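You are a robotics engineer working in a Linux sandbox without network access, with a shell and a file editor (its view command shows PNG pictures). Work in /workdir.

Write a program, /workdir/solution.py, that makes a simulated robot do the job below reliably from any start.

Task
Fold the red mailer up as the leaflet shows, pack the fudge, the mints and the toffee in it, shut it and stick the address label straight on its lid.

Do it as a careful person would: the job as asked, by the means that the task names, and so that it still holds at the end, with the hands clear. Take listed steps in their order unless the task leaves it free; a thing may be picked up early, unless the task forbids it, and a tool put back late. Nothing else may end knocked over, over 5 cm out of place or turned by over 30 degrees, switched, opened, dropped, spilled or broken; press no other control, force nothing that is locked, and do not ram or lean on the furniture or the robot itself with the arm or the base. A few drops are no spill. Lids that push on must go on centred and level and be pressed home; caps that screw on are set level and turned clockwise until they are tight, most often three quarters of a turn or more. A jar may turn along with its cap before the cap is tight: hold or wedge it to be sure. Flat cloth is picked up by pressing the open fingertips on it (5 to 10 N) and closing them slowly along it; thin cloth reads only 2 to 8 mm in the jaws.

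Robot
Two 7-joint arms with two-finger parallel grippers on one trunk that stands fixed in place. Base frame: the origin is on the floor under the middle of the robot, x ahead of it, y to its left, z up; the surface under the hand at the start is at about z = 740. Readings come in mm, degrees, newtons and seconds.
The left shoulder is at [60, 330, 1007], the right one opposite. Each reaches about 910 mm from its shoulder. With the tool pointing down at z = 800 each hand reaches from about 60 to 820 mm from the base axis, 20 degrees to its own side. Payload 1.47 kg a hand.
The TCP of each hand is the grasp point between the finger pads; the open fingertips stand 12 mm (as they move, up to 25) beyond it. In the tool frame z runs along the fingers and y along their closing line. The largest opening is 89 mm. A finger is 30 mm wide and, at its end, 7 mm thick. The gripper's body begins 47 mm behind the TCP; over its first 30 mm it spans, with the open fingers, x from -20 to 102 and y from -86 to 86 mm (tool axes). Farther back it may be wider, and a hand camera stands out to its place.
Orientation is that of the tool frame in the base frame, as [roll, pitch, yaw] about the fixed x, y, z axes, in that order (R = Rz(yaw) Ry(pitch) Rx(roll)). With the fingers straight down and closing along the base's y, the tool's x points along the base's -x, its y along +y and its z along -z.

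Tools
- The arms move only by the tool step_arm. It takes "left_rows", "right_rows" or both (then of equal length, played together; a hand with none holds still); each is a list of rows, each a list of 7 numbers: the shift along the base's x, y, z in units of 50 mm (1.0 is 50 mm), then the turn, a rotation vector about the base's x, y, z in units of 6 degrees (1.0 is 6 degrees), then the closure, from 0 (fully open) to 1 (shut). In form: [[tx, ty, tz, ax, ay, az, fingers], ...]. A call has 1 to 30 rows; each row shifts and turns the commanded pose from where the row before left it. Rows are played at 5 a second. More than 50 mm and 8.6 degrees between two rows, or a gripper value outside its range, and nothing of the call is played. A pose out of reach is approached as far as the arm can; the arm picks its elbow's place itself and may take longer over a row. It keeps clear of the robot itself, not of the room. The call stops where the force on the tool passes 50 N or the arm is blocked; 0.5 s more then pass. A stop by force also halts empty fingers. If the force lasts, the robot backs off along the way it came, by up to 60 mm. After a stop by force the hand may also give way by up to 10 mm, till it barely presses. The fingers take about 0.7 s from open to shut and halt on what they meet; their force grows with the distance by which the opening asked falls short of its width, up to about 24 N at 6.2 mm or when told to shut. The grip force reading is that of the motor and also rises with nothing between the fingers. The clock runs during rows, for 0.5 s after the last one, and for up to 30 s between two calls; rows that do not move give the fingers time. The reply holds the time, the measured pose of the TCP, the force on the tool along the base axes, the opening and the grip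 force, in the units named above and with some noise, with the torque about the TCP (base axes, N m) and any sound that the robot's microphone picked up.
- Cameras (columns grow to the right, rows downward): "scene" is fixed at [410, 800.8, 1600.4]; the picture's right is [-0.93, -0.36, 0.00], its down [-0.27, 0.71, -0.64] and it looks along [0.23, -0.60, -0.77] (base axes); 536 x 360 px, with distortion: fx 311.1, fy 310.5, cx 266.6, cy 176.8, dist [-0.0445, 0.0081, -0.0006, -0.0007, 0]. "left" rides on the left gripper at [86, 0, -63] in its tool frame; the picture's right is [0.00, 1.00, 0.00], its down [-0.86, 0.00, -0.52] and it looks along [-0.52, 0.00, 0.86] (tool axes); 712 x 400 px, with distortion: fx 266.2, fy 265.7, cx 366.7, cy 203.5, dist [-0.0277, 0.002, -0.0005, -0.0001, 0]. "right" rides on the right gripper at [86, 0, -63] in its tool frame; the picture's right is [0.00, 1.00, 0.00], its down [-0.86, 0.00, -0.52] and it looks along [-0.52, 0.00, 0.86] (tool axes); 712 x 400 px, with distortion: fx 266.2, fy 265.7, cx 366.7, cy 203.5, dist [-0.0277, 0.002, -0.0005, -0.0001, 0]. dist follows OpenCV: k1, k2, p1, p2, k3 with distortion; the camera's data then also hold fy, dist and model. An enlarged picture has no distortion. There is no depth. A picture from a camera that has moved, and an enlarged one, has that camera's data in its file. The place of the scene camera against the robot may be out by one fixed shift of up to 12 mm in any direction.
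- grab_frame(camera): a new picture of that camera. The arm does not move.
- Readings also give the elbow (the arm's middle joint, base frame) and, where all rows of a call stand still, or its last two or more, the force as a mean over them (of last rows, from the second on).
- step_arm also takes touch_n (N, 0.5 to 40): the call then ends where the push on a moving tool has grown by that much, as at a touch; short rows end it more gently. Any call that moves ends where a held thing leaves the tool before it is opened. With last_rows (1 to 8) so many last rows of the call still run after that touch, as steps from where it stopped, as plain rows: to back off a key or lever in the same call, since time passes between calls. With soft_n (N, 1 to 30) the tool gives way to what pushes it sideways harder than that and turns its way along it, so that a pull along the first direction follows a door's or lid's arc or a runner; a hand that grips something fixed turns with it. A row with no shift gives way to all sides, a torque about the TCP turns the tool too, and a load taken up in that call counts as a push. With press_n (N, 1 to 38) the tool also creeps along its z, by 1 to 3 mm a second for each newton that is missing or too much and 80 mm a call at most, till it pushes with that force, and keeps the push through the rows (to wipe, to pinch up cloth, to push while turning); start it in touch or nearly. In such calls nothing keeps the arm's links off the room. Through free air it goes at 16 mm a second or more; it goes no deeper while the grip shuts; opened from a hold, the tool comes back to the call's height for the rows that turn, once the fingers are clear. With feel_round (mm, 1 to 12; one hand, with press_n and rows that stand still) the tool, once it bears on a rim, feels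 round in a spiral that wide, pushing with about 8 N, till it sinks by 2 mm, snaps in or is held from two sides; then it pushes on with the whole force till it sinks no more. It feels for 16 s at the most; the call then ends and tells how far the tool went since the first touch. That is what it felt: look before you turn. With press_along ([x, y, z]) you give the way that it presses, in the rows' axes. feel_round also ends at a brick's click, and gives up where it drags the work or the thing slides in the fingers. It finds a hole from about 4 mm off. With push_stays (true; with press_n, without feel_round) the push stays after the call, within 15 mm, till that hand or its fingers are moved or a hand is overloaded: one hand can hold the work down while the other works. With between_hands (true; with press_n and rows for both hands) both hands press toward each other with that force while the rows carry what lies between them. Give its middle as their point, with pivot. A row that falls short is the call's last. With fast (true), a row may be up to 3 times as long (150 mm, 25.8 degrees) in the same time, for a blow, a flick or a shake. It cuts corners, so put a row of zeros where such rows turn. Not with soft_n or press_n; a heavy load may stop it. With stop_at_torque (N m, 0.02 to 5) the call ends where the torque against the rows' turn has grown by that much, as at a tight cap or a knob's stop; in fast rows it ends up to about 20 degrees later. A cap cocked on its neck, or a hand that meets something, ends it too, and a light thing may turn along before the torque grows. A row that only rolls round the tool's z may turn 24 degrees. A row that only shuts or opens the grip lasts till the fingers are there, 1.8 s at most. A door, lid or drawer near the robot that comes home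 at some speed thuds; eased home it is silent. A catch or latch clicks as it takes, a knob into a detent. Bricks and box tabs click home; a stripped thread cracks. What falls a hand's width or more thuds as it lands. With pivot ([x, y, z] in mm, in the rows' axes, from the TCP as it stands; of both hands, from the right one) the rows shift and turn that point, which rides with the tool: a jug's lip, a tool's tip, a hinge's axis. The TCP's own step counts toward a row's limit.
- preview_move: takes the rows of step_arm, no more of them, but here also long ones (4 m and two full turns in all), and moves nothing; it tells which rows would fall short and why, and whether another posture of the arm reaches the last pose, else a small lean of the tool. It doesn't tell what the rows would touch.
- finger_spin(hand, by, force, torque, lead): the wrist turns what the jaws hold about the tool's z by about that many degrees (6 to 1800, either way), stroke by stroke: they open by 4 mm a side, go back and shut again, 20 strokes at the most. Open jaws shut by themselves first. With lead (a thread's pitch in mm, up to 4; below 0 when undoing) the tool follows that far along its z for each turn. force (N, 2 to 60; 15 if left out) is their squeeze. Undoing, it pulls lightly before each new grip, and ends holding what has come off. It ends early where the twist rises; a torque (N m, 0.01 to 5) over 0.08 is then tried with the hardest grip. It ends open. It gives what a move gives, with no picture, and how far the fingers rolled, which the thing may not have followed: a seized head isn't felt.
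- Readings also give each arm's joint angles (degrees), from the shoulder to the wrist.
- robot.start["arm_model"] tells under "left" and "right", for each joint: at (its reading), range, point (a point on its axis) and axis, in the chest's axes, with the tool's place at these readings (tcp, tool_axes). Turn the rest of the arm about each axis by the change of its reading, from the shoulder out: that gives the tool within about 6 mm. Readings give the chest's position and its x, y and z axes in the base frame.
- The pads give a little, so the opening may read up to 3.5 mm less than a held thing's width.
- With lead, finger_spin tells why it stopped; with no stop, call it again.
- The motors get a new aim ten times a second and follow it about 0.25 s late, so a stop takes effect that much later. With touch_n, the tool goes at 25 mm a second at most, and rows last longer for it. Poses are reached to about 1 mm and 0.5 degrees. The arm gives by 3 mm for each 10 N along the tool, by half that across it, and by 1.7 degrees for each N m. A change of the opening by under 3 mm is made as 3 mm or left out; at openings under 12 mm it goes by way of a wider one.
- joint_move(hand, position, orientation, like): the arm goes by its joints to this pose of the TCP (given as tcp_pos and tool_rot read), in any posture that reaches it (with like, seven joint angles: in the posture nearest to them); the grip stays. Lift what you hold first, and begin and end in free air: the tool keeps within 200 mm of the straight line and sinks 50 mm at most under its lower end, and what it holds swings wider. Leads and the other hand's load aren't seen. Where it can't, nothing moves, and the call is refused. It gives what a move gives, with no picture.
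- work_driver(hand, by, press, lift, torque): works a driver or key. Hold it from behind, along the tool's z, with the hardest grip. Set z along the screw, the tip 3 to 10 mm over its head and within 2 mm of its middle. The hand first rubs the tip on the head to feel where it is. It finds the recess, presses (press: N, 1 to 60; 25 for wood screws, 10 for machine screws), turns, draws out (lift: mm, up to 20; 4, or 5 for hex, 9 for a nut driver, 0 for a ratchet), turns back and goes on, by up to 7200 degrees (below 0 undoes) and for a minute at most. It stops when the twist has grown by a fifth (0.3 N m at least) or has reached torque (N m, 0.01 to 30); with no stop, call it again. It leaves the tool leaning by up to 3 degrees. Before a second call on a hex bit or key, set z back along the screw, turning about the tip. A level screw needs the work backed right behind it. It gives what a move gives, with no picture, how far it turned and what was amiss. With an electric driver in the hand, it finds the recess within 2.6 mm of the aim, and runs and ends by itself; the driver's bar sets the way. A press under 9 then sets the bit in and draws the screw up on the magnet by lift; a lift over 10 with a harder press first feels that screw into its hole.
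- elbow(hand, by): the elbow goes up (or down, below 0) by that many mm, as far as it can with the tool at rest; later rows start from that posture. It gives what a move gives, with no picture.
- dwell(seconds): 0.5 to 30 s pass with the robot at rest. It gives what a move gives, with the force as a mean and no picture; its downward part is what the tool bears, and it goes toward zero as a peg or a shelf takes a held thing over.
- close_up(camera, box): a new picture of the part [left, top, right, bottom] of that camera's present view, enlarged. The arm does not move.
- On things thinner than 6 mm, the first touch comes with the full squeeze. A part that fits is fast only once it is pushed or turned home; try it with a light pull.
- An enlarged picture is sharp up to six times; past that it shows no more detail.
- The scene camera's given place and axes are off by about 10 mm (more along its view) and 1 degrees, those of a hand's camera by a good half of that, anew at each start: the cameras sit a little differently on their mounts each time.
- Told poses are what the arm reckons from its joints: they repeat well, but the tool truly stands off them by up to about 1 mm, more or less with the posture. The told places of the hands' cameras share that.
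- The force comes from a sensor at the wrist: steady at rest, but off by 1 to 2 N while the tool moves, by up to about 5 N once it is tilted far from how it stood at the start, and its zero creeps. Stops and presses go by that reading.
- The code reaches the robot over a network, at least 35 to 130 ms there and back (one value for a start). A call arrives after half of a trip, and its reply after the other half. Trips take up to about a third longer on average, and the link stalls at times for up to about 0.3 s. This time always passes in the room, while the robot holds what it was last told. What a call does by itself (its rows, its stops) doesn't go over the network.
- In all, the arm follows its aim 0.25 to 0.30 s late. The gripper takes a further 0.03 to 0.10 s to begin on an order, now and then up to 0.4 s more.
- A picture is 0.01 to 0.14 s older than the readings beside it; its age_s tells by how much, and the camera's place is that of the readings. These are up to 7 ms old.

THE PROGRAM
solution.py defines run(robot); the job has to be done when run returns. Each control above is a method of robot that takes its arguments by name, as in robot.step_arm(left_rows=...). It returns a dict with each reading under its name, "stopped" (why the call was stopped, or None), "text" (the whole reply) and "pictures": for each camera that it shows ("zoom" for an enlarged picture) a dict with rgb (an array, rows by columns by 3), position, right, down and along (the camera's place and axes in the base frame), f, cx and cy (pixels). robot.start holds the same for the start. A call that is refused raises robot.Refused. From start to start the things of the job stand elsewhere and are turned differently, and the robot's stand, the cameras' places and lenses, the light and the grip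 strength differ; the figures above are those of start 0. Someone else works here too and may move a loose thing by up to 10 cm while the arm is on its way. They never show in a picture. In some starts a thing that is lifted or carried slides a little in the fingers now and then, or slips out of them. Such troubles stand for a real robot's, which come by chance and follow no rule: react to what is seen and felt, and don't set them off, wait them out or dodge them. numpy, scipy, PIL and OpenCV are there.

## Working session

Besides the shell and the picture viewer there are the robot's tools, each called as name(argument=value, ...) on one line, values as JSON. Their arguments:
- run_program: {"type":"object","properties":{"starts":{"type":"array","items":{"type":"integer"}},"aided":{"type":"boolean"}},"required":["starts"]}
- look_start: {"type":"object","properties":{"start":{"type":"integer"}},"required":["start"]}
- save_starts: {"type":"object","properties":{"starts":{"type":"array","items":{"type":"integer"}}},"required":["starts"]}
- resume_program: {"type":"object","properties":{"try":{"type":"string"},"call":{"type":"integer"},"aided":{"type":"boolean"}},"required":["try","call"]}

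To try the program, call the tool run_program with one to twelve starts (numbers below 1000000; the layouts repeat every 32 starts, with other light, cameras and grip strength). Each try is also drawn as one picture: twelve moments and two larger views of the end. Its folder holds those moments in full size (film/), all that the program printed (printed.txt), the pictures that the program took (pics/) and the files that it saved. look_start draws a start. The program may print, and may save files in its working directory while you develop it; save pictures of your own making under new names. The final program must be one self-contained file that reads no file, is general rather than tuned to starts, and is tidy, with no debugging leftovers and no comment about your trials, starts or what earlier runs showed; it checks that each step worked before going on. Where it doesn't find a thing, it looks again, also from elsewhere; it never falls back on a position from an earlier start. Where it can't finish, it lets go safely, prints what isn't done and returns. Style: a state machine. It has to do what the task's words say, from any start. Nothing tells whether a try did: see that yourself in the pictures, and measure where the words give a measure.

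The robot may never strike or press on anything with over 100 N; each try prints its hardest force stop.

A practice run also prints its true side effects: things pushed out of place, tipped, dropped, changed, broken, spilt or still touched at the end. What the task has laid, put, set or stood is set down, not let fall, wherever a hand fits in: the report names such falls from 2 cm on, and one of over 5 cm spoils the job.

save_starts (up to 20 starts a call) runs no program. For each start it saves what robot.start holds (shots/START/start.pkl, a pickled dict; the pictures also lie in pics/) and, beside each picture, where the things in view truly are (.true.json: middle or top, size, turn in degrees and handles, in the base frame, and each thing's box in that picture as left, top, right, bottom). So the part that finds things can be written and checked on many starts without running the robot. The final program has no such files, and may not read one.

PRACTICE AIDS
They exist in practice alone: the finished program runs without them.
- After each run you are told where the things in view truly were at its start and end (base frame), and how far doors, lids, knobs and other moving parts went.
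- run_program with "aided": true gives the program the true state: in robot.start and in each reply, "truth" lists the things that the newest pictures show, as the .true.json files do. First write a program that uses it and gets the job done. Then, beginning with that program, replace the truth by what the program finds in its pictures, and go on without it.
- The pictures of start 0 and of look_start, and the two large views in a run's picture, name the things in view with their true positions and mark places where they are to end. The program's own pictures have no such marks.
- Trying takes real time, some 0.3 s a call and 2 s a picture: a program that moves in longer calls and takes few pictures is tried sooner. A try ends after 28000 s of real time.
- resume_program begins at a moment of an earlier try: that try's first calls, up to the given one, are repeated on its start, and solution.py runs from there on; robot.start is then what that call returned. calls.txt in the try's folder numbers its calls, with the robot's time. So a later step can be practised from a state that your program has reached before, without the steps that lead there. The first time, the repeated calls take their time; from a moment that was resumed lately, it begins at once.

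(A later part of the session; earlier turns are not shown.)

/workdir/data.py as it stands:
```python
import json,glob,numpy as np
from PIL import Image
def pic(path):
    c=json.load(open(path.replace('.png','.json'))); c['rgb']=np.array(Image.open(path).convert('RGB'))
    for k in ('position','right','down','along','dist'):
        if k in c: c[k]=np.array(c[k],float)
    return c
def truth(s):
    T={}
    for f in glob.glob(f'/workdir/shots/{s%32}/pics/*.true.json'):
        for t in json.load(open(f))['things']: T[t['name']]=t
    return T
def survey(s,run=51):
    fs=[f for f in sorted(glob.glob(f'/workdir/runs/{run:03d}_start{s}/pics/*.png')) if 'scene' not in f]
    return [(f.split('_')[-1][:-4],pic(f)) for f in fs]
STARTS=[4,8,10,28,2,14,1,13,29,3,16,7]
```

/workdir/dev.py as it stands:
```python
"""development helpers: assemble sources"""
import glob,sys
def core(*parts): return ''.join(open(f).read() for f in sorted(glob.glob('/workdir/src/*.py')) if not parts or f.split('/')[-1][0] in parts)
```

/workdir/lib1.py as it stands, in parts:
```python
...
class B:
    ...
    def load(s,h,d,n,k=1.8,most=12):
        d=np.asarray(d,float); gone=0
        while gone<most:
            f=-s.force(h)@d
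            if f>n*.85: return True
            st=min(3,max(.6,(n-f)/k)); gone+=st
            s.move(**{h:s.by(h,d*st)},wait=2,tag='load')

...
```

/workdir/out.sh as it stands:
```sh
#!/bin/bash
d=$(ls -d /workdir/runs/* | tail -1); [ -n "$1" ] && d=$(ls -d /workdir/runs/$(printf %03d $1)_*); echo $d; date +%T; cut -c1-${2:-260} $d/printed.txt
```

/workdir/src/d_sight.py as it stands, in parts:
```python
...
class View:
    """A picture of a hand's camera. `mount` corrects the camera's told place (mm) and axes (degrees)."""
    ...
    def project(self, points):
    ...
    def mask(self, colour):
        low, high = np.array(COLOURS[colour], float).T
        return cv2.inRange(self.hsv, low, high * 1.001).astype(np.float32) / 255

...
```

View /workdir/pics/m.png

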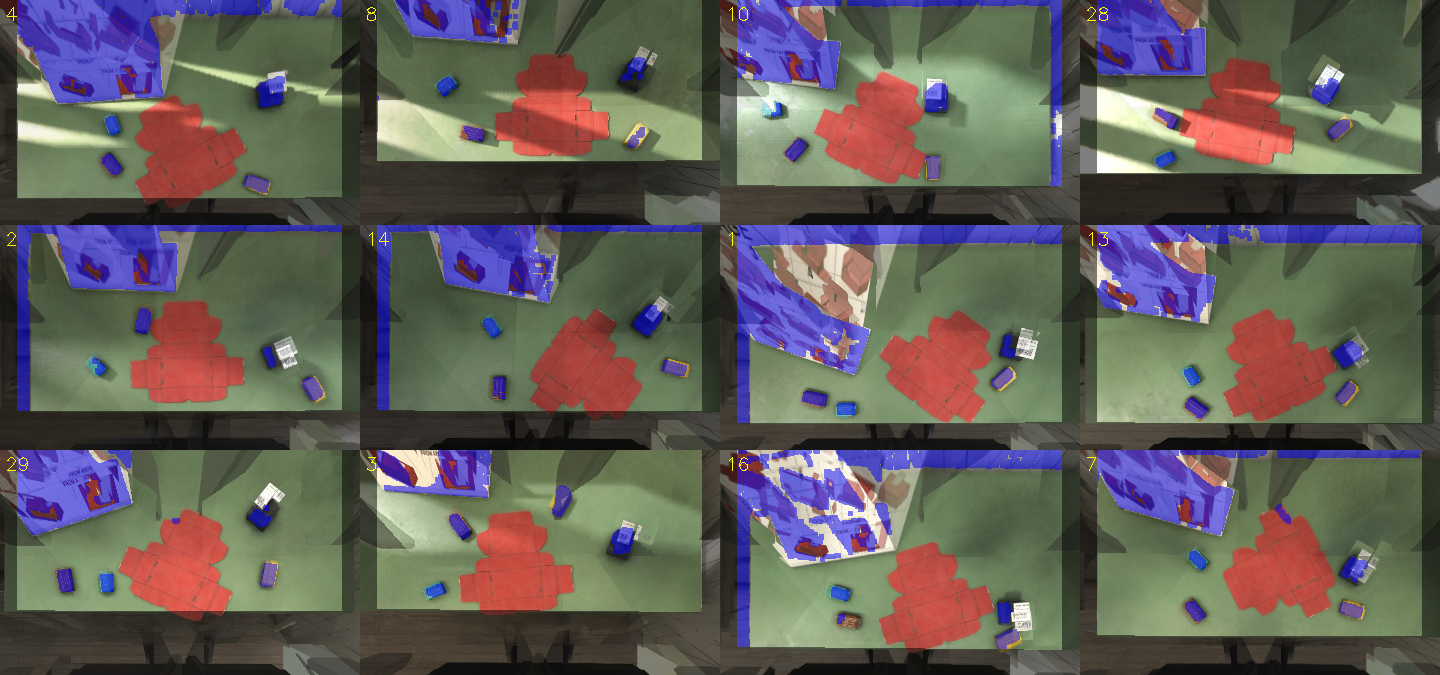

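```bash
cd /workdir && ./out.sh 24 170 | head -24; python3 - <<'E'
s=open('runs/022_start0/solution.py').read(); print(s[s.rfind('def go('):][:700])
for r in (40,42,46):
    s=open(f'runs/0{r}_start0/solution.py').read(); print(r,s[s.rfind('def go('):][:1900])
E
```

```text
/workdir/runs/024_start0
20:58:02
  41.2 tilt       l [-29.9 -63.6   7.9] F[-1.  -0.5  2.8] g89.1
  TRUTH front_wall=-5 red mailer:[446.0, 74.0, 767.0],-90.0,20
  43.9 under      r [ 71.2 221.1  62.1] F[ 0.1 -0.5  0.3] g0.0
  TRUTH front_wall=-5 red mailer:[446.0, 75.0, 767.0],-90.0,20
  47.0 flat       l [-30.2 -58.3   4.1] F[-2.2  1.8  8.7] g90.1
  TRUTH back_wall=21 front_wall=2 lid=11 red mailer:[449.0, 75.0, 743.0],-89.0,2
  49.1 hold       l [-30.2 -56.7   1.7] F[-3.8  0.3 18.4] g89.8
  51.4 w196       r [ 71.2 196.  115.4] F[ 2.1  0.2 -0.8] g0.0
  TRUTH back_wall=41 front_wall=-2 lid=10 red mailer:[450.0, 76.0, 742.0],-89.0,0
  53.5 w156       r [ 71.4 155.8 143. ] F[ 1.2  0.3 -0.7] g0.0
  TRUTH back_wall=56 front_wall=-2 lid=10 red mailer:[450.0, 75.0, 742.0],-89.0,0
  56.1 w108       r [ 70.5 108.  158.1] F[ 0.2  0.5 -0.2] g0.0
  TRUTH back_wall=73 front_wall=-2 lid=10 red mailer:[450.0, 75.0, 742.0],-89.0,0
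  58.2 w68        r [ 71.   67.9 161.2] F[-0.3  0.6  0.2] g0.0
  TRUTH back_wall=87 front_wall=-2 lid=9 red mailer:[450.0, 75.0, 742.0],-89.0,0
  60.1 w34        r [ 71.1  34.1 156.3] F[0.5 0.7 0.3] g0.0
  TRUTH back_wall=100 front_wall=-2 lid=9 red mailer:[450.0, 75.0, 742.0],-89.0,0
  TRUTH back_wall=48 front_wall=-2 lid=1 red mailer:[450.0, 75.0, 742.0],-89.0,0
  70.4 hold       l [-191.2   -5.5    3.4] F[-2.3 -5.4 18.4] g0.0
  TRUTH lid=1 red mailer:[449.0, 76.0, 742.0],-88.0,0
  76.7 w          r [ 71.2 -18.  139.3] F[-0.1  0.5  0.6] g0.0
  TRUTH lid=6 red mailer:[449.0, 76.0, 742.0],-89.0,0
def go(robot):
    b=B(robot); b.frame(); b.look('left')
    drag(b,(500,100),-100)
    drag(b,(447,70),-90)
    drag(b,(447,70),-90); b.frame()
    ve=372-b.o[0]; print('edge v',ve)
    RB=ori(0); RA=ori(180,0,45)
    b.move(left=b.pose((-30,-63,60),RB,88.7),right=b.pose((215,156,150),RA,0))
    b.move(left=b.pose((-30,-63,7),RB,88.7)); b.move(left=b.pose((-30,-63,0),RB,88.7),step=3,wait=1,tag='on')
    flat=(b.p[L],b.R[L],88.7)
    b.move(left=[turned(b,flat,(0,ve,0),(1,0,0),a) for a in (6,12,18,24)],turn=3,wait=2,tag='tilt'); b.look('right')
    b.move(right=[b.pose((175,156,95),RA,0),b.pose((120,156,44),RA,0)],step=15,tag='under'); b.look('right','scene')
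    b.move(left=[turned(b,flat,(
40 def go(robot):
    b=B(robot); b.frame((441,70),-86.2); b.look('scene')
    b.move(left=b.pose((-260,-20,230),tool(-90,-10),0),right=b.pose((260,-20,200),tool(-90,10),0))
    ready(b,L,b.pose((-260,-20,230),tool(-90,-10),0)); ready(b,R_,b.pose((260,-20,200),tool(-90,10),0))
    b.look('left','right','scene')
    h=pack(b,'toffee',37); away(b,h); b.frame()
    h=pack(b,'fudge',-37); spread(b,h); print(b.T['toffee']['centre'],b.T['fudge']['centre']); b.frame()
    away(b,h); h=pack(b,'mints',0); away(b,h); b.frame()
    hold_flap(b,L); wing(b,R_); drop_flap(b,L); b.look('left','right'); b.frame()
    hold_flap(b,R_); wing(b,L)

42 def go(robot):
    b=B(robot); b.gap[R_]=0; b.frame((443,70),-86.2); b.only=('lid','tuck flap','back wall')
    b.move(left=M(b,-1,(np.array([260,40,170]),tool(-90,10),50)))
    ready(b,L,M(b,-1,(np.array([230,110,170]),tool(90,35,25),50)))
    def kink(l,f,d=2):
        Q=Rv([l+f,0,0]); return b.pose(hinge(l)+Q@[10,0,9]-[0,0,d],Q@tool(0,20),0)
    for l,f in ((0,0),(-3,12),(-6,24),(-6,36)):
        b.move(right=kink(l,f),turn=4,wait=1,tag=f'kink{f}'); b.look('left','scene')
    b.move(right=kink(0,18,0),turn=4,wait=1); b.move(right=b.by(R_,(0,0,0),40),wait=2)
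    b.move(right=b.by(R_,(20,-18,60),40)); b.look('left','scene')
    a=edgepose(0,18)
    b.move(right=b.pose(a[0]+[0,0,25],a[1],0)); b.look('right','scene'); b.frame()
    for l,f in ((0,18),(0,30),(0,45),(0,60),(0,75),(0,90),(0,110)):
        b.move(right=b.pose(*edgepose(l,f)),step=5,wait=1,tag=f'e{l},{f}'); b.look('right','scene')
    backstop(b,L)
    for l,f in ((10,103),(25,98),(40,96),(52,100),(58,107),(61,112),(65,112),(69,111),(72,110)):
        b.move(right=b.pose(*edgepose(l,f)),step=5,wait=1,tag=f'e{l},{f}'); b.look('right','scene')
    b.move(right=b.by(R_,(0,-20,3)),step=5,wait=3,tag='off'); b.look('right','scene')
    b.move(right=[b.by(R_,(0,0,70)),b.pose((0,-30,135),tool(90,10),0)],step=20); b.look('right','scene')
    b.move(right=b.pose((0,-35,100),tool(90,10),0),step=20)
    b.move(right=b.pose((0,-40,58),tool(90,10),0),step=5,touch_n=12,tag='shut'); b.look('right','scene')
    b.move(right=[b.by(R_,(0,0,30)),b.by(R_,(100,0,120))],step=20,wait=10); b.look('right','scene')
    b.move(left=[b.by(L,(0,25,0)),b.by(L,(-150,30,90))],wait=10); b.only=None; b.look('left','right','scene')

46 def go(robot):
    b=B(robot); b.gap[R_]=0; b.frame((462,72),-86.2); b.only=('lid','tuck flap')
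    P=lambda p,d=(0,0,0):b.pose(p[0]+d,p[1],p[2])
    backstop(b,L)
    b.move(right=P(edgepose(0,10),(0,0,8)))
    b.move(right=[P(edgepose(0,10),(0,0,-2))]+[P(edgepose(0,f),(0,0,-2)) for f in (20,30,45,60,75,88)]+[P(edgepose(l,f)) for l,f in ((15,92),(30,95),(45,100),(52,108))],step=6,wait=1,tag='crease'); b.look('right')
    for l,f in ((55,116),(59,119),(63,120),(67,121),(71,122),(73,123)):
        b.move(right=P(edgepose(l,f)),step=5,wait=1,tag=f'e{l},{f}'); b.look('right')
    b.move(right=b.by(R_,(0,-9,0)),step=3,wait=3,tag='off'); b.look('right')
    b.move(right=b.by(R_,(0,-12,0)),step=3,wait=3,tag='off'); b.look('right')
    b.move(right=[b.by(R_,(0,-15,0)),b.by(R_,(0,-15,70))],step=20); b.look('right')
    if b.now['red mailer lid']['now']<64: return
    b.move(right=b.pose((0,-25,135),tool(90,10),0),step=20); b.look('right')
    b.move(right=b.pose((0,-30,100),tool(90,10),0),step=20)
    b.move(right=b.pose((0,-35,54),tool(90,10),0),step=5,touch_n=12,tag='shut'); b.look('right')
    b.move(right=[b.by(R_,(0,0,30)),b.by(R_,(100,0,120))],step=20,wait=10); b.look('right','scene')
    b.move(left=[b.by(L,(0,25,0)),b.by(L,(-150,30,90))],wait=10); b.r.dwell(seconds=20); b.only=None; b.look('left','right','scene')
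```

```bash
cd /workdir && python3 - <<'E'
for r in (35,36,37,38):
    s=open(f'runs/0{r}_start0/solution.py').read(); print(r,s[s.rfind('def go('):][:520])
E
./out.sh 36 200 | grep -A3 -B2 nudge | head -16;  ./out.sh 37 200 | grep -A3 -B2 nudge | head -16; ./out.sh 38 210 | grep -v NOTE | head -42
```

```text
35 def go(robot):
    b=B(robot); b.gap[L]=0; b.frame((449,76),-88.5)
    back2(b,168)
    front2(b,168)
    b.move(left=[b.by(L,(0,-15,10)),b.by(L,(0,-25,90))],right=b.pose((220,0,140),tool(-90,20),0)); b.look('left','right'); b.frame()
    grip_front(b,L); b.look('right'); b.frame()
    ears(b,R_); b.frame()
    side_wall(b,R_)

36 def go(robot):
    b=B(robot); b.gap[L]=0; b.frame((441,71),-86.5)
    nudge(b,R_)
    side_wall(b,R_)
    b.look('scene')
    let_go(b,L); b.look('left','right'); b.frame()
    grip_front(b,R_); b.look('left'); b.frame()
    ears(b,L); nudge(b,L); b.frame()
    side_wall(b,L)

37 def go(robot):
    b=B(robot); b.gap[L]=0; b.frame((441,70),-86.3)
    latch(b,R_)

38 def go(robot):
    b=B(robot); b.gap[L]=0; b.frame((440,69),-86.3)
    b.move(right=b.pose((220,-20,150),tool(-90,20),0))
    let_go(b,L); b.look('left','right'); b.frame()
    grip_front(b,R_); b.look('left'); b.frame()
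    ears(b,L); nudge(b,L); b.frame()
    side_wall(b,L)
    b.move(left=b.pose((-220,-20,150),tool(-90,-20),0))
    let_go(b,R_); b.look('left','right','scene')

/workdir/runs/036_start0
20:58:57
 175.3 nudge      r [125.   51.3 134.9] F[0.5 0.8 1. ] g0.0
  TRUTH back_wall=92 front_wall=92 Lback_ear=-31 Lfront_ear=-42 lid=7 Rback_ear=90 Rlid_wing=7 red mailer:[440.0, 70.0, 744.0],-87.0,3
  TRUTH back_wall=91 front_wall=90 Lback_ear=-31 Lfront_ear=-42 lid=1 Rlid_wing=1 red mailer:[442.0, 71.0, 742.0],-86.0,0
 184.3 up         r [143.5 -10.6 105.3] F[ 0.5 -0.2 -0.1] g61.5
--
  TRUTH back_wall=90 front_wall=90 Lback_ear=90 Lfront_ear=172 Rback_ear=90 Rinner_wall=107 Router_wall=90 Rwall_top=70 red mailer:[441.0, 71.0, 742.0],-85.0,0
  TRUTH back_wall=90 front_wall=90 Lfront_ear=91 Rback_ear=90 Rinner_wall=106 Router_wall=90 Rwall_top=70 red mailer:[444.0, 70.0, 742.0],-86.0,0
 256.8 nudge      l [-126.    48.9  135.1] F[-1.3  2.1  1. ] g0.0
  TRUTH back_wall=92 front_wall=92 Lback_ear=90 Llid_wing=9 lid=9 Rback_ear=90 Rinner_wall=106 Rlid_wing=1 Router_wall=90 Rwall_top=70 red mailer:[443.0, 71.0, 743.0],-85.0,1
  TRUTH back_wall=91 front_wall=90 Lfront_ear=91 Llid_wing=1 lid=1 Rback_ear=90 Rinner_wall=106 Rlid_wing=1 Router_wall=90 Rwall_top=70 red mailer:[444.0, 71.0, 742.0],-86.0,0
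 265.7 up         l [-144.1  -14.3  105.7] F[-1.1  0.5  0.2] g61.5
/workdir/runs/038_start0
20:58:57
  TRUTH Lback_ear=-31 Lfront_ear=-42 Rfront_ear=90 Rinner_wall=94 Rlid_wing=1 Router_wall=90 Rwall_top=86 red mailer:[440.0, 69.0, 741.0],-86.0,0
 227.7 grip       r [ 51.5 -58.4  19.1] F[ 0.4 -1.1  2.9] g2.7
  TRUTH back_wall=90 front_wall=90 lid=1 Rback_ear=90 Rinner_wall=94 Rlid_wing=1 Router_wall=90 Rwall_top=86 red mailer:[440.0, 70.0, 742.0],-86.0,0
 230.2 back0      l [-101.6  111.4   12.3] F[-1.   1.2  0.2] g0.0
 235.9 back1      l [-68.1  40.9  15.2] F[-1.7 -1.2  0.5] g0.0
  TRUTH back_wall=90 front_wall=90 Lback_ear=172 Rback_ear=90 Rinner_wall=94 Router_wall=90 Rwall_top=86 red mailer:[442.0, 68.0, 742.0],-87.0,0
  TRUTH front_wall=90 Lback_ear=90 Rback_ear=90 Rinner_wall=94 Router_wall=90 Rwall_top=86 red mailer:[440.0, 70.0, 742.0],-86.0,0
 241.2 front0     l [ -96.9 -104.3   12.2] F[-0.1  0.4 -0.2] g0.0
 246.4 front1     l [-66.8 -40.6  12.2] F[-2.   2.7  0.5] g0.0
  TRUTH back_wall=90 front_wall=90 Lback_ear=90 Lfront_ear=172 Rback_ear=90 Rinner_wall=94 Router_wall=90 Rwall_top=86 red mailer:[438.0, 70.0, 741.0],-85.0,0
  TRUTH back_wall=90 front_wall=90 Lfront_ear=91 Rback_ear=90 Rinner_wall=94 Router_wall=90 Rwall_top=86 red mailer:[440.0, 70.0, 742.0],-86.0,0
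 252.8 nudge      l [-127.    49.7  135.3] F[-1.6  2.1  0.9] g0.0
  TRUTH back_wall=91 front_wall=91 Lback_ear=90 Llid_wing=9 lid=9 Rback_ear=90 Rinner_wall=94 Rlid_wing=1 Router_wall=90 Rwall_top=86 red mailer:[439.0, 70.0, 743.0],-85.0,1
  TRUTH back_wall=91 front_wall=91 Lfront_ear=91 Llid_wing=1 lid=1 Rback_ear=90 Rinner_wall=94 Rlid_wing=1 Router_wall=90 Rwall_top=86 red mailer:[441.0, 70.0, 742.0],-86.0,1
 261.9 up         l [-145.1  -13.3  105.8] F[-0.9  0.1  0.7] g61.5
 264.7 over       l [-89.1 -13.1  66.5] F[-1.6  0.3  2.8] g63.2
  TRUTH front_wall=90 Lback_ear=90 Lfront_ear=91 Linner_wall=12 Llid_wing=5 Louter_wall=90 Lwall_top=67 Rinner_wall=94 Router_wall=90 Rwall_top=86 red mailer:[441.0, 70.0, 743.0],-86.0,1
 267.5 down       l [-86.8  20.7  29.7] F[-1.1 -0.8  2.7] g61.9
  TRUTH front_wall=90 Lback_ear=90 Lfront_ear=90 Linner_wall=36 Llid_wing=5 Louter_wall=89 Lwall_top=98 Rinner_wall=94 Router_wall=90 Rwall_top=86 red mailer:[441.0, 69.0, 742.0],-86.0,0
 270.4 in         l [-99.2  20.4  32.9] F[ 2.6 -0.1  2.2] g19.0
  TRUTH front_wall=90 Lback_ear=89 Lfront_ear=90 Linner_wall=84 Llid_wing=5 Louter_wall=89 Lwall_top=82 Rinner_wall=94 Router_wall=90 Rwall_top=86 red mailer:[439.0, 73.0, 744.0],-85.0,1
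 273.1 pinch      l [-100.9   21.1   32.3] F[-0.8  0.8  1.6] g9.2
  TRUTH front_wall=90 Lback_ear=90 Lfront_ear=90 Linner_wall=109 Llid_wing=5 Louter_wall=90 Lwall_top=71 Rinner_wall=94 Router_wall=90 Rwall_top=86 red mailer:[440.0, 70.0, 743.0],-85.0,1
 275.2 press      l [-100.3   21.7   30.2] F[-2.  -0.2  9.9] g9.5
  TRUTH front_wall=90 Lback_ear=90 Lfront_ear=90 Linner_wall=109 Llid_wing=5 Louter_wall=90 Lwall_top=72 Rinner_wall=94 Router_wall=90 Rwall_top=86 red mailer:[440.0, 70.0, 741.0],-86.0,0
 277.3 ease       l [-99.9  20.5  23.7] F[-2.2 -1.9  8.3] g15.3
  TRUTH front_wall=90 Lback_ear=90 Lfront_ear=90 Linner_wall=98 Llid_wing=5 Louter_wall=90 Lwall_top=82 Rinner_wall=94 Router_wall=90 Rwall_top=86 red mailer:[441.0, 69.0, 742.0],-86.0,0
  TRUTH back_wall=89 front_wall=90 Lfront_ear=90 Linner_wall=97 Llid_wing=5 Louter_wall=90 Lwall_top=82 Rinner_wall=94 Router_wall=90 Rwall_top=86 red mailer:[441.0, 70.0, 742.0],-86.0,0
  TRUTH Lback_ear=90 Lfront_ear=90 Linner_wall=97 Llid_wing=5 Louter_wall=90 Lwall_top=82 Rback_ear=90 Rinner_wall=94 Rlid_wing=1 Router_wall=90 Rwall_top=86 red mailer:[441.0, 70.0, 741.0],-86.0,0
```

```bash
cd /workdir && ./out.sh 35 190 | grep -v NOTE | sed 's/red mailer://; s/Lback_ear=-31 Lfront_ear=-42//' | sed -n '4,60p' | cut -c1-170
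```

```text
  78.4 slide      r [40.6 48.3 46.3] F[0.2 1.8 2.4] g0.0
   over 135 133.1 [1.1 2.  2.8]  TRUTH back_wall=134 Lfront_ear=1 [448.0, 76.0, 741.0],-89.0,0
   over 147 138.4 [1.5 5.3 7.3]  TRUTH back_wall=139 Lback_ear=-5 Lfront_ear=1 Rback_ear=-5 [448.0, 76.0, 741.0],-89.0,0
   over 159 143.2 [ 4.3  4.9 16.1]  TRUTH back_wall=144 Lback_ear=-14 Rback_ear=-14 [448.0, 76.0, 741.0],-89.0,0
   over 171 147.5 [ 4.7  4.  25.3]  TRUTH back_wall=148 Lback_ear=-24 Rback_ear=-24 [448.0, 76.0, 741.0],-89.0,0
   over 183 151.0 [ 6.   2.9 34. ]  TRUTH back_wall=151 Lback_ear=-35 Rback_ear=-35 [448.0, 76.0, 741.0],-89.0,0
   over 195 157.1 [ 6.9  0.6 40.2]  TRUTH back_wall=157 Lback_ear=-54 Lfront_ear=1 Rback_ear=-54 [448.0, 76.0, 741.0],-89.0,0
  TRUTH back_wall=91 Lback_ear=-31 Lfront_ear=1 Rback_ear=-31 [443.0, 75.0, 742.0],-90.0,0
  TRUTH back_wall=91 Lback_ear=-31 Lfront_ear=1 [443.0, 75.0, 741.0],-90.0,0
 103.7 hold       l [-46.3  20.8   5.6] F[-5.  -6.5 21.4] g0.0
 106.1 scoop      r [  45.4 -118.1  -18.2] F[ 1.9 -3.8 -0.7] g0.0
 111.2 s          r [ 45.1 -90.2  32.4] F[ 1.9 -3.6 -1.3] g0.0
  TRUTH back_wall=89 front_wall=58 Lback_ear=-31 Lfront_ear=1 [449.0, 74.0, 741.0],-89.0,0
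 114.9 p          r [ 43.4 -36.2  39.8] F[ 0.1 -4.   0.6] g0.0
  TRUTH back_wall=89 front_wall=124 Lback_ear=-31 Lfront_ear=1 [449.0, 73.0, 741.0],-88.0,0
   over 150 145.5 [-0.3 -6.9  6.4]  TRUTH back_wall=88 front_wall=141 Lback_ear=-31 Lfront_ear=-14 Rfront_ear=-14 [453.0, 73.0, 741.0],-87.0,0
   over 162 153.9 [  1.  -10.1  14.5]  TRUTH back_wall=88 front_wall=149 Lback_ear=-31 Lfront_ear=-35 Rfront_ear=-35 [453.0, 73.0, 741.0],-87.0,0
   over 174 164.1 [ 1.2 -5.1 16.5]  TRUTH back_wall=88 front_wall=160 Lback_ear=-31 Lfront_ear=-76 Rfront_ear=-76 [453.0, 73.0, 741.0],-87.0,0
   over 179 165.0 [ 3.2 -8.3 23.8]  TRUTH back_wall=88 front_wall=161 Lback_ear=-31 Lfront_ear=-79 Rfront_ear=-79 [453.0, 73.0, 741.0],-87.0,0
   over 183 165.7 [  5.2 -10.6  29.8]  TRUTH back_wall=88 front_wall=162 Lback_ear=-31 Lfront_ear=-79 Rfront_ear=-79 [453.0, 73.0, 741.0],-87.0,0
   over 186 166.0 [  5.9 -11.3  35.2]  TRUTH back_wall=88 front_wall=162 Lback_ear=-31 Lfront_ear=-79 Rfront_ear=-79 [453.0, 73.0, 741.0],-87.0,0
  TRUTH back_wall=88 front_wall=94  Rfront_ear=-42 [453.0, 73.0, 741.0],-87.0,0
  TRUTH back_wall=87 front_wall=94  [443.0, 72.0, 741.0],-86.0,0
 150.2 grip       l [-53.2 -60.2  16.3] F[-0.6  0.1  0. ] g2.7
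  TRUTH back_wall=87 front_wall=90  [441.0, 71.0, 742.0],-86.0,0
 153.0 back0      r [106.4 110.8  10.4] F[-0.5 -0.8  1. ] g0.0
 158.5 back1      r [65.3 43.  12.9] F[ 0.3 -0.8  0.3] g0.0
  TRUTH back_wall=80 front_wall=90 Lfront_ear=-42 Rback_ear=172 Rfront_ear=-42 [442.0, 71.0, 742.0],-86.0,0
  TRUTH front_wall=90 Lfront_ear=-42 Rback_ear=90 Rfront_ear=-42 [442.0, 71.0, 741.0],-86.0,0
 163.7 front0     r [ 104.9 -102.6   13.5] F[ 4.2 -3.6 11.2] g0.0
 168.8 front1     r [ 63.6 -38.5   9.7] F[1.7 2.  0.2] g0.0
  TRUTH back_wall=80 front_wall=90 Lfront_ear=-42 Rback_ear=90 Rfront_ear=172 [440.0, 71.0, 742.0],-87.0,0
  TRUTH back_wall=80 front_wall=90  Rfront_ear=91 [441.0, 71.0, 742.0],-86.0,0
 179.2 up         r [142.  -10.6 103.3] F[0.6 0.2 0.7] g61.5
 182.1 over       r [ 85.2 -11.   64.1] F[ 0.6 -0.1  2.6] g62.9
  TRUTH front_wall=90 Lfront_ear=-42 Rback_ear=95 Rfront_ear=92 Rinner_wall=14 Router_wall=90 Rwall_top=70 [442.0, 72.0, 741.0],-86.0,0
 184.6 down       r [84.  23.1 29.4] F[-0.5 -0.7  5.2] g61.9
  TRUTH back_wall=82 front_wall=90 Lfront_ear=-42 Rback_ear=89 Rfront_ear=91 Rinner_wall=53 Router_wall=87 Rwall_top=76 [442.0, 71.0, 741.0],-86.0,0
 189.1 in         r [98.6 22.9 26.3] F[-3.2  0.9  2.7] g16.0
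  TRUTH back_wall=83 front_wall=90 Lfront_ear=-42 Rback_ear=90 Rfront_ear=90 Rinner_wall=101 Router_wall=89 Rwall_top=72 [442.0, 70.0, 742.0],-86.0,0
 190.4 home       r [98.5 23.1 25.8] F[-0.9  0.1  8.9] g16.0
  TRUTH back_wall=83 front_wall=90 Lfront_ear=-42 Rback_ear=90 Rfront_ear=90 Rinner_wall=99 Router_wall=89 Rwall_top=73 [441.0, 70.0, 741.0],-86.0,0
 192.5 home       r [99.5 23.5 25.8] F[ 0.3 -0.  10.4] g11.6
  TRUTH back_wall=83 front_wall=90 Lfront_ear=-42 Rback_ear=90 Rfront_ear=90 Rinner_wall=108 Router_wall=90 Rwall_top=70 [441.0, 71.0, 741.0],-86.0,0
 193.8 home       r [98.4 23.3 25.4] F[ 1.2 -0.3 12.1] g14.3
  TRUTH back_wall=83 front_wall=90 Lfront_ear=-42 Rback_ear=90 Rfront_ear=90 Rinner_wall=108 Router_wall=90 Rwall_top=70 [441.0, 71.0, 741.0],-86.0,0
 195.3 home       r [99.3 23.6 25.8] F[ 2.2 -0.9 13.5] g11.2
  TRUTH back_wall=83 front_wall=90 Lfront_ear=-42 Rback_ear=90 Rfront_ear=90 Rinner_wall=108 Router_wall=90 Rwall_top=70 [441.0, 71.0, 742.0],-86.0,0
 196.6 home       r [98.3 23.5 25.2] F[ 2.   0.4 16.4] g15.3
  TRUTH back_wall=83 front_wall=90 Lfront_ear=-42 Rback_ear=91 Rfront_ear=90 Rinner_wall=108 Router_wall=90 Rwall_top=69 [442.0, 71.0, 741.0],-86.0,0
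 198.1 home       r [99.1 23.8 25.5] F[ 3.7 -1.5 18.7] g11.2
  TRUTH back_wall=83 front_wall=90 Lfront_ear=-42 Rback_ear=90 Rfront_ear=90 Rinner_wall=108 Router_wall=90 Rwall_top=70 [441.0, 71.0, 741.0],-86.0,0
 199.4 home       r [98.6 24.1 26. ] F[ 0.9  0.9 13.1] g15.3
  TRUTH back_wall=83 front_wall=90 Lfront_ear=-42 Rback_ear=90 Rfront_ear=90 Rinner_wall=108 Router_wall=90 Rwall_top=70 [442.0, 71.0, 742.0],-86.0,0
 201.0 home       r [99.5 24.  26. ] F[ 0.7  0.9 12.1] g10.5
  TRUTH back_wall=83 front_wall=90 Lfront_ear=-42 Rback_ear=90 Rfront_ear=90 Rinner_wall=109 Router_wall=90 Rwall_top=69 [441.0, 71.0, 742.0],-86.0,0
  TRUTH back_wall=82 front_wall=90 Lfront_ear=-42 Rfront_ear=90 Rinner_wall=64 Router_wall=51 Rwall_top=40 [442.0, 71.0, 742.0],-86.0,0
```

```bash
cd /workdir && cat > t.py <<'E'
import dev,data,pickle
exec(dev.core('a','c','d'))
ims=[]
for s in data.STARTS:
    h,p=data.survey(s)[2]; v=View(p,np.zeros(6))
    m=np.uint8((v.mask('red')>0)&(v.hsv[...,1]>.5)); m=cv2.morphologyEx(m,cv2.MORPH_CLOSE,np.ones((3,3)))
    w=cv2.blur(v.mask('white'),(41,41)); n,l,st,c=cv2.connectedComponentsWithStats(m)
    ks=[k for k in range(1,n) if 40<st[k,4]<4000 and w[int(c[k,1]),int(c[k,0])]>.2]
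    k=min(ks,key=lambda k:c[k,1]+.6*c[k,0]); x,y=np.int32(c[k])+[25,10]
    im=cv2.getRectSubPix(p['rgb'],(130,80),(float(x),float(y))); im=cv2.resize(im[::-1,::-1],None,fx=3,fy=3,interpolation=cv2.INTER_CUBIC); cv2.putText(im,str(s),(5,20),0,.6,(0,0,255),2); ims.append(im)
cv2.imwrite('pics/m.png',np.vstack([np.hstack(ims[i:i+4]) for i in (0,4,8)])[...,::-1])
E
python3 t.py
```

```text
Traceback (most recent call last):
  File "/workdir/t.py", line 9, in <module>
    k=min(ks,key=lambda k:c[k,1]+.6*c[k,0]); x,y=np.int32(c[k])+[25,10]
ValueError: min() iterable argument is empty
```

View /workdir/pics/m.png

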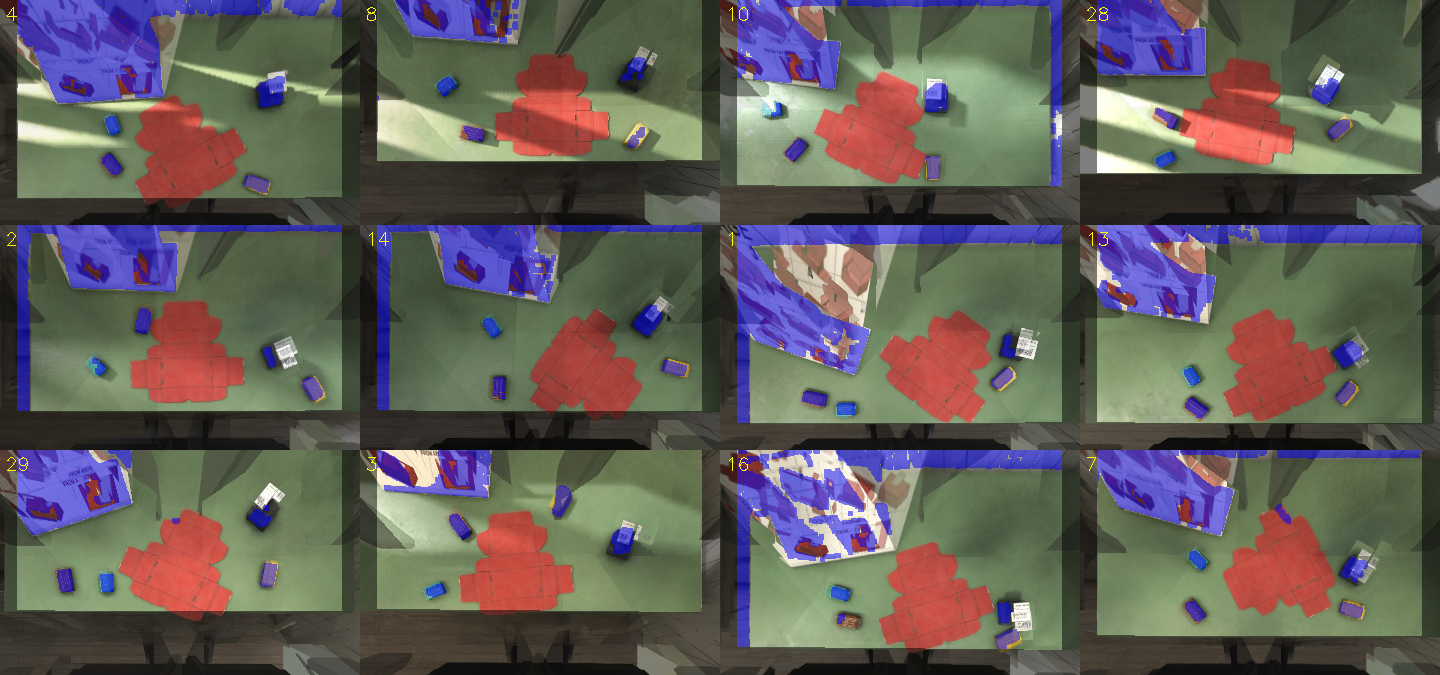

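```bash
cd /workdir && cat > t.py <<'E'
import dev,data,pickle
exec(dev.core('a','c','d'))
ims=[]
for s in data.STARTS:
    h,p=data.survey(s)[2]; v=View(p,np.zeros(6))
    m=np.uint8((v.mask('red')>0)&(v.hsv[...,1]>.45)); m=cv2.morphologyEx(m,cv2.MORPH_CLOSE,np.ones((3,3)))
    w=cv2.blur(np.float32((v.hsv[...,1]<.25)&(v.hsv[...,2]>.55)&(v.hsv[...,0]<60)),(41,41)); n,l,st,c=cv2.connectedComponentsWithStats(m)
    ks=[k for k in range(1,n) if 40<st[k,4]<4000 and w[int(c[k,1]),int(c[k,0])]>.15]
    k=min(ks,key=lambda k:c[k,1]+.6*c[k,0]); x,y=np.int32(c[k])+[15,5]
    im=cv2.getRectSubPix(p['rgb'],(110,70),(float(x),float(y))); im=cv2.resize(im[::-1,::-1],None,fx=3,fy=3,interpolation=cv2.INTER_CUBIC); cv2.putText(im,str(s),(5,20),0,.6,(0,0,255),2); ims.append(im)
cv2.imwrite('pics/m.png',np.vstack([np.hstack(ims[i:i+4]) for i in (0,4,8)])[...,::-1])
E
python3 t.py
```

```text
(no output)
```

View /workdir/pics/m.png

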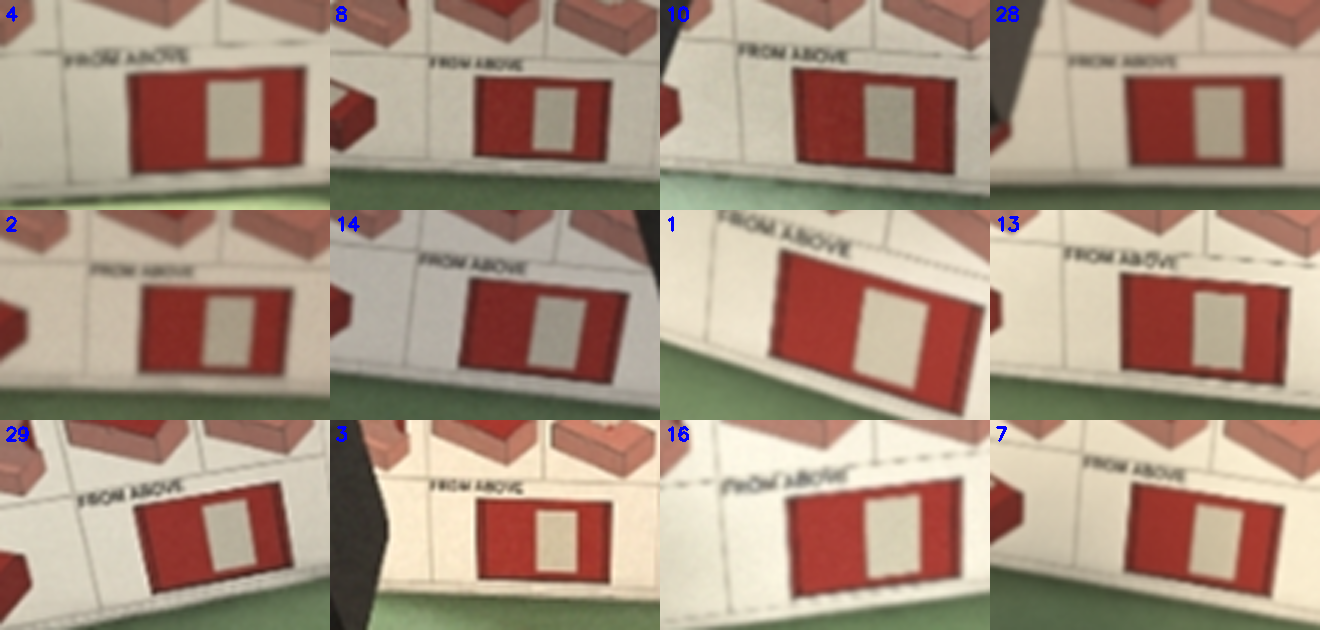

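```bash
cd /workdir && ls runs/0[0-2]*_start0/pics/*zoom* 2>/dev/null | head; python3 - <<'E'
import data,cv2
p=data.survey(1)[2][1]['rgb']; im=cv2.resize(p[125:360,280:560][::-1,::-1],None,fx=4,fy=4,interpolation=cv2.INTER_CUBIC)
cv2.imwrite('pics/m.png',im[...,::-1])
E
```

```text
runs/003_start0/pics/001_zoom.json
runs/003_start0/pics/001_zoom.png
runs/003_start0/pics/005_zoom.json
runs/003_start0/pics/005_zoom.png
runs/004_start0/pics/003_zoom.json
runs/004_start0/pics/003_zoom.png
runs/004_start0/pics/004_zoom.json
runs/004_start0/pics/004_zoom.png
runs/004_start0/pics/005_zoom.json
runs/004_start0/pics/005_zoom.png
```

View /workdir/pics/m.png

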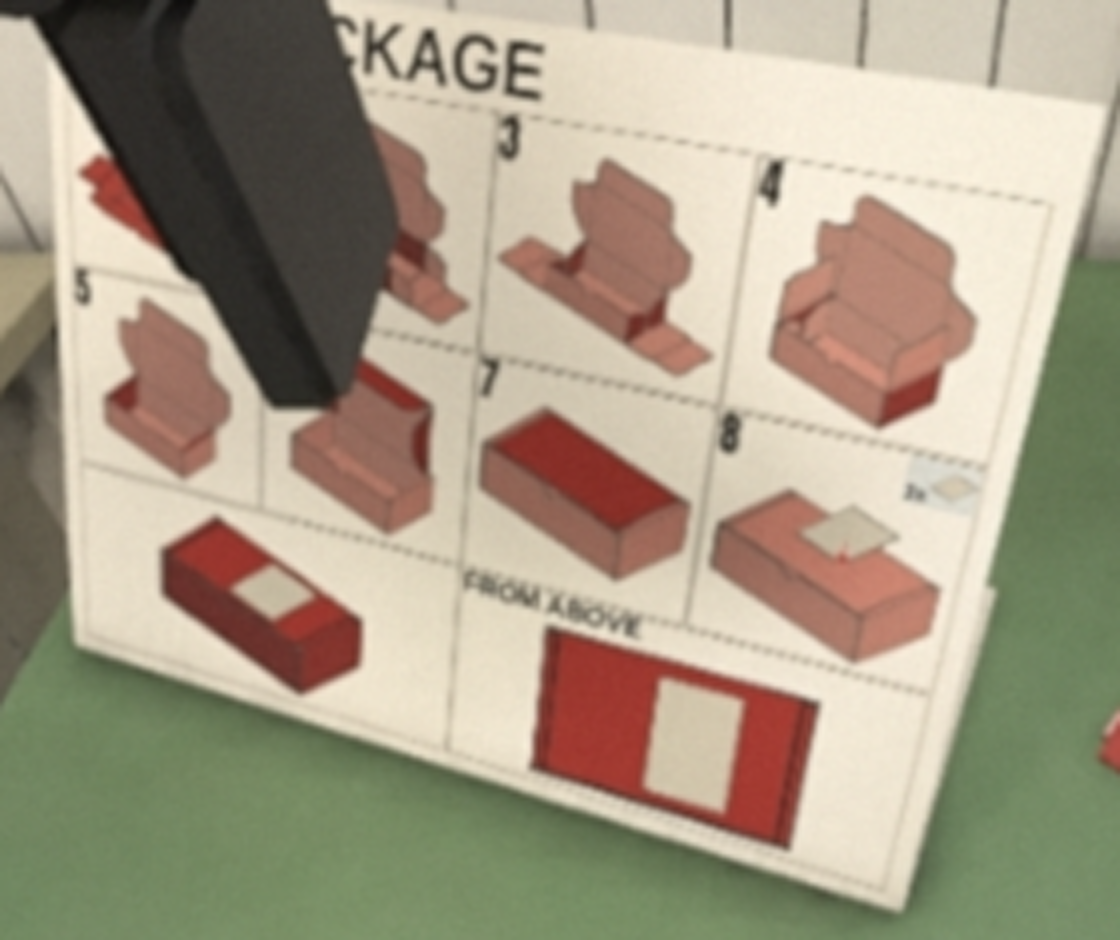

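```bash
cd /workdir && tail -12 runs/051_start14/calls.txt | cut -c1-250; ls runs/051_start14/film | head -20; python3 - <<'E'
from PIL import Image
import glob
fs=sorted(glob.glob('runs/051_start14/film/*.png'))
print(Image.open(fs[0]).size)
ims=[Image.open(f).convert('RGB') for f in fs[7:11]]
w,h=ims[0].size
W=Image.new('RGB',(2*w,2*h))
for k,i in enumerate(ims): W.paste(i,(k%2*w,k//2*h))
W.thumbnail((1300,1000)); W.save('pics/m.png')
E
```

```text
17 28.2 s step_arm
18 29.2 s step_arm
19 31.3 s step_arm
20 37.9 s step_arm
21 40.1 s step_arm
22 41.2 s step_arm
23 43.5 s step_arm
24 49.0 s joint_move
25 51.0 s step_arm
26 52.0 s step_arm
27 52.1 s grab_frame
28 52.2 s grab_frame
00_0s.png
01_8s.png
02_14s.png
03_14s.png
04_18s.png
05_26s.png
06_31s.png
07_38s.png
08_43s.png
09_43s.png
10_49s.png
11_52s.png
(640, 400)
```

View /workdir/pics/m.png

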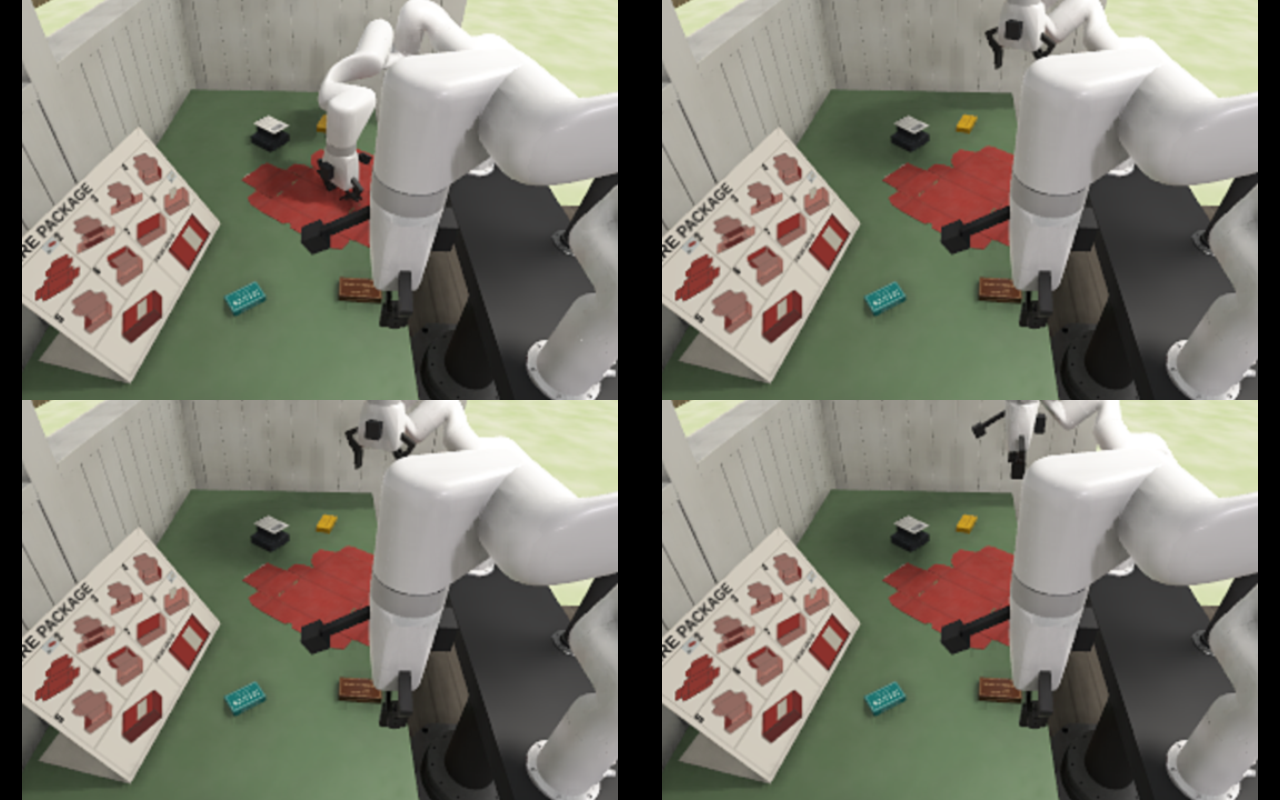

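```bash
cd /workdir && cat > t.py <<'E'
import dev,data,pickle
exec(dev.core('a','c','d'))
cal=pickle.load(open('cal.pkl','rb')); ims=[]
G=np.stack(np.meshgrid(np.arange(1300,-700,-8.),np.arange(1500,-1500,-8.),indexing='ij'),-1)
for s in (4,28,2,14,1,16):
    ps=data.survey(s); row=[]
    im=np.zeros(G.shape[:2]+(3,),'u1')
    for k in (4,5,6,7):
        h,p=ps[k]; v=View(p,cal[s][1][h]); px=v.project(np.dstack([G,np.zeros(G.shape[:2])])).astype('f4')
        r=cv2.remap(p['rgb'],px,None,cv2.INTER_LINEAR); m=(r.sum(2)>0)&((G[...,1]>0)==(h=='left')); im[m]=r[m]
    for y in range(-1500,1500,250): cv2.putText(im,str(y//10),(int((1500-y)/8)-8,10),0,.3,(255,255,0)); im[12:20,min(374,int((1500-y)/8))]=(255,255,0)
    cv2.putText(im,str(s),(180,240),0,.6,(255,255,0)); ims.append(im)
cv2.imwrite('pics/m.png',cv2.resize(np.vstack([np.hstack(ims[i:i+3]) for i in (0,3)]),None,fx=1.4,fy=1.4)[...,::-1])
E
python3 t.py
```

```text
(no output)
```

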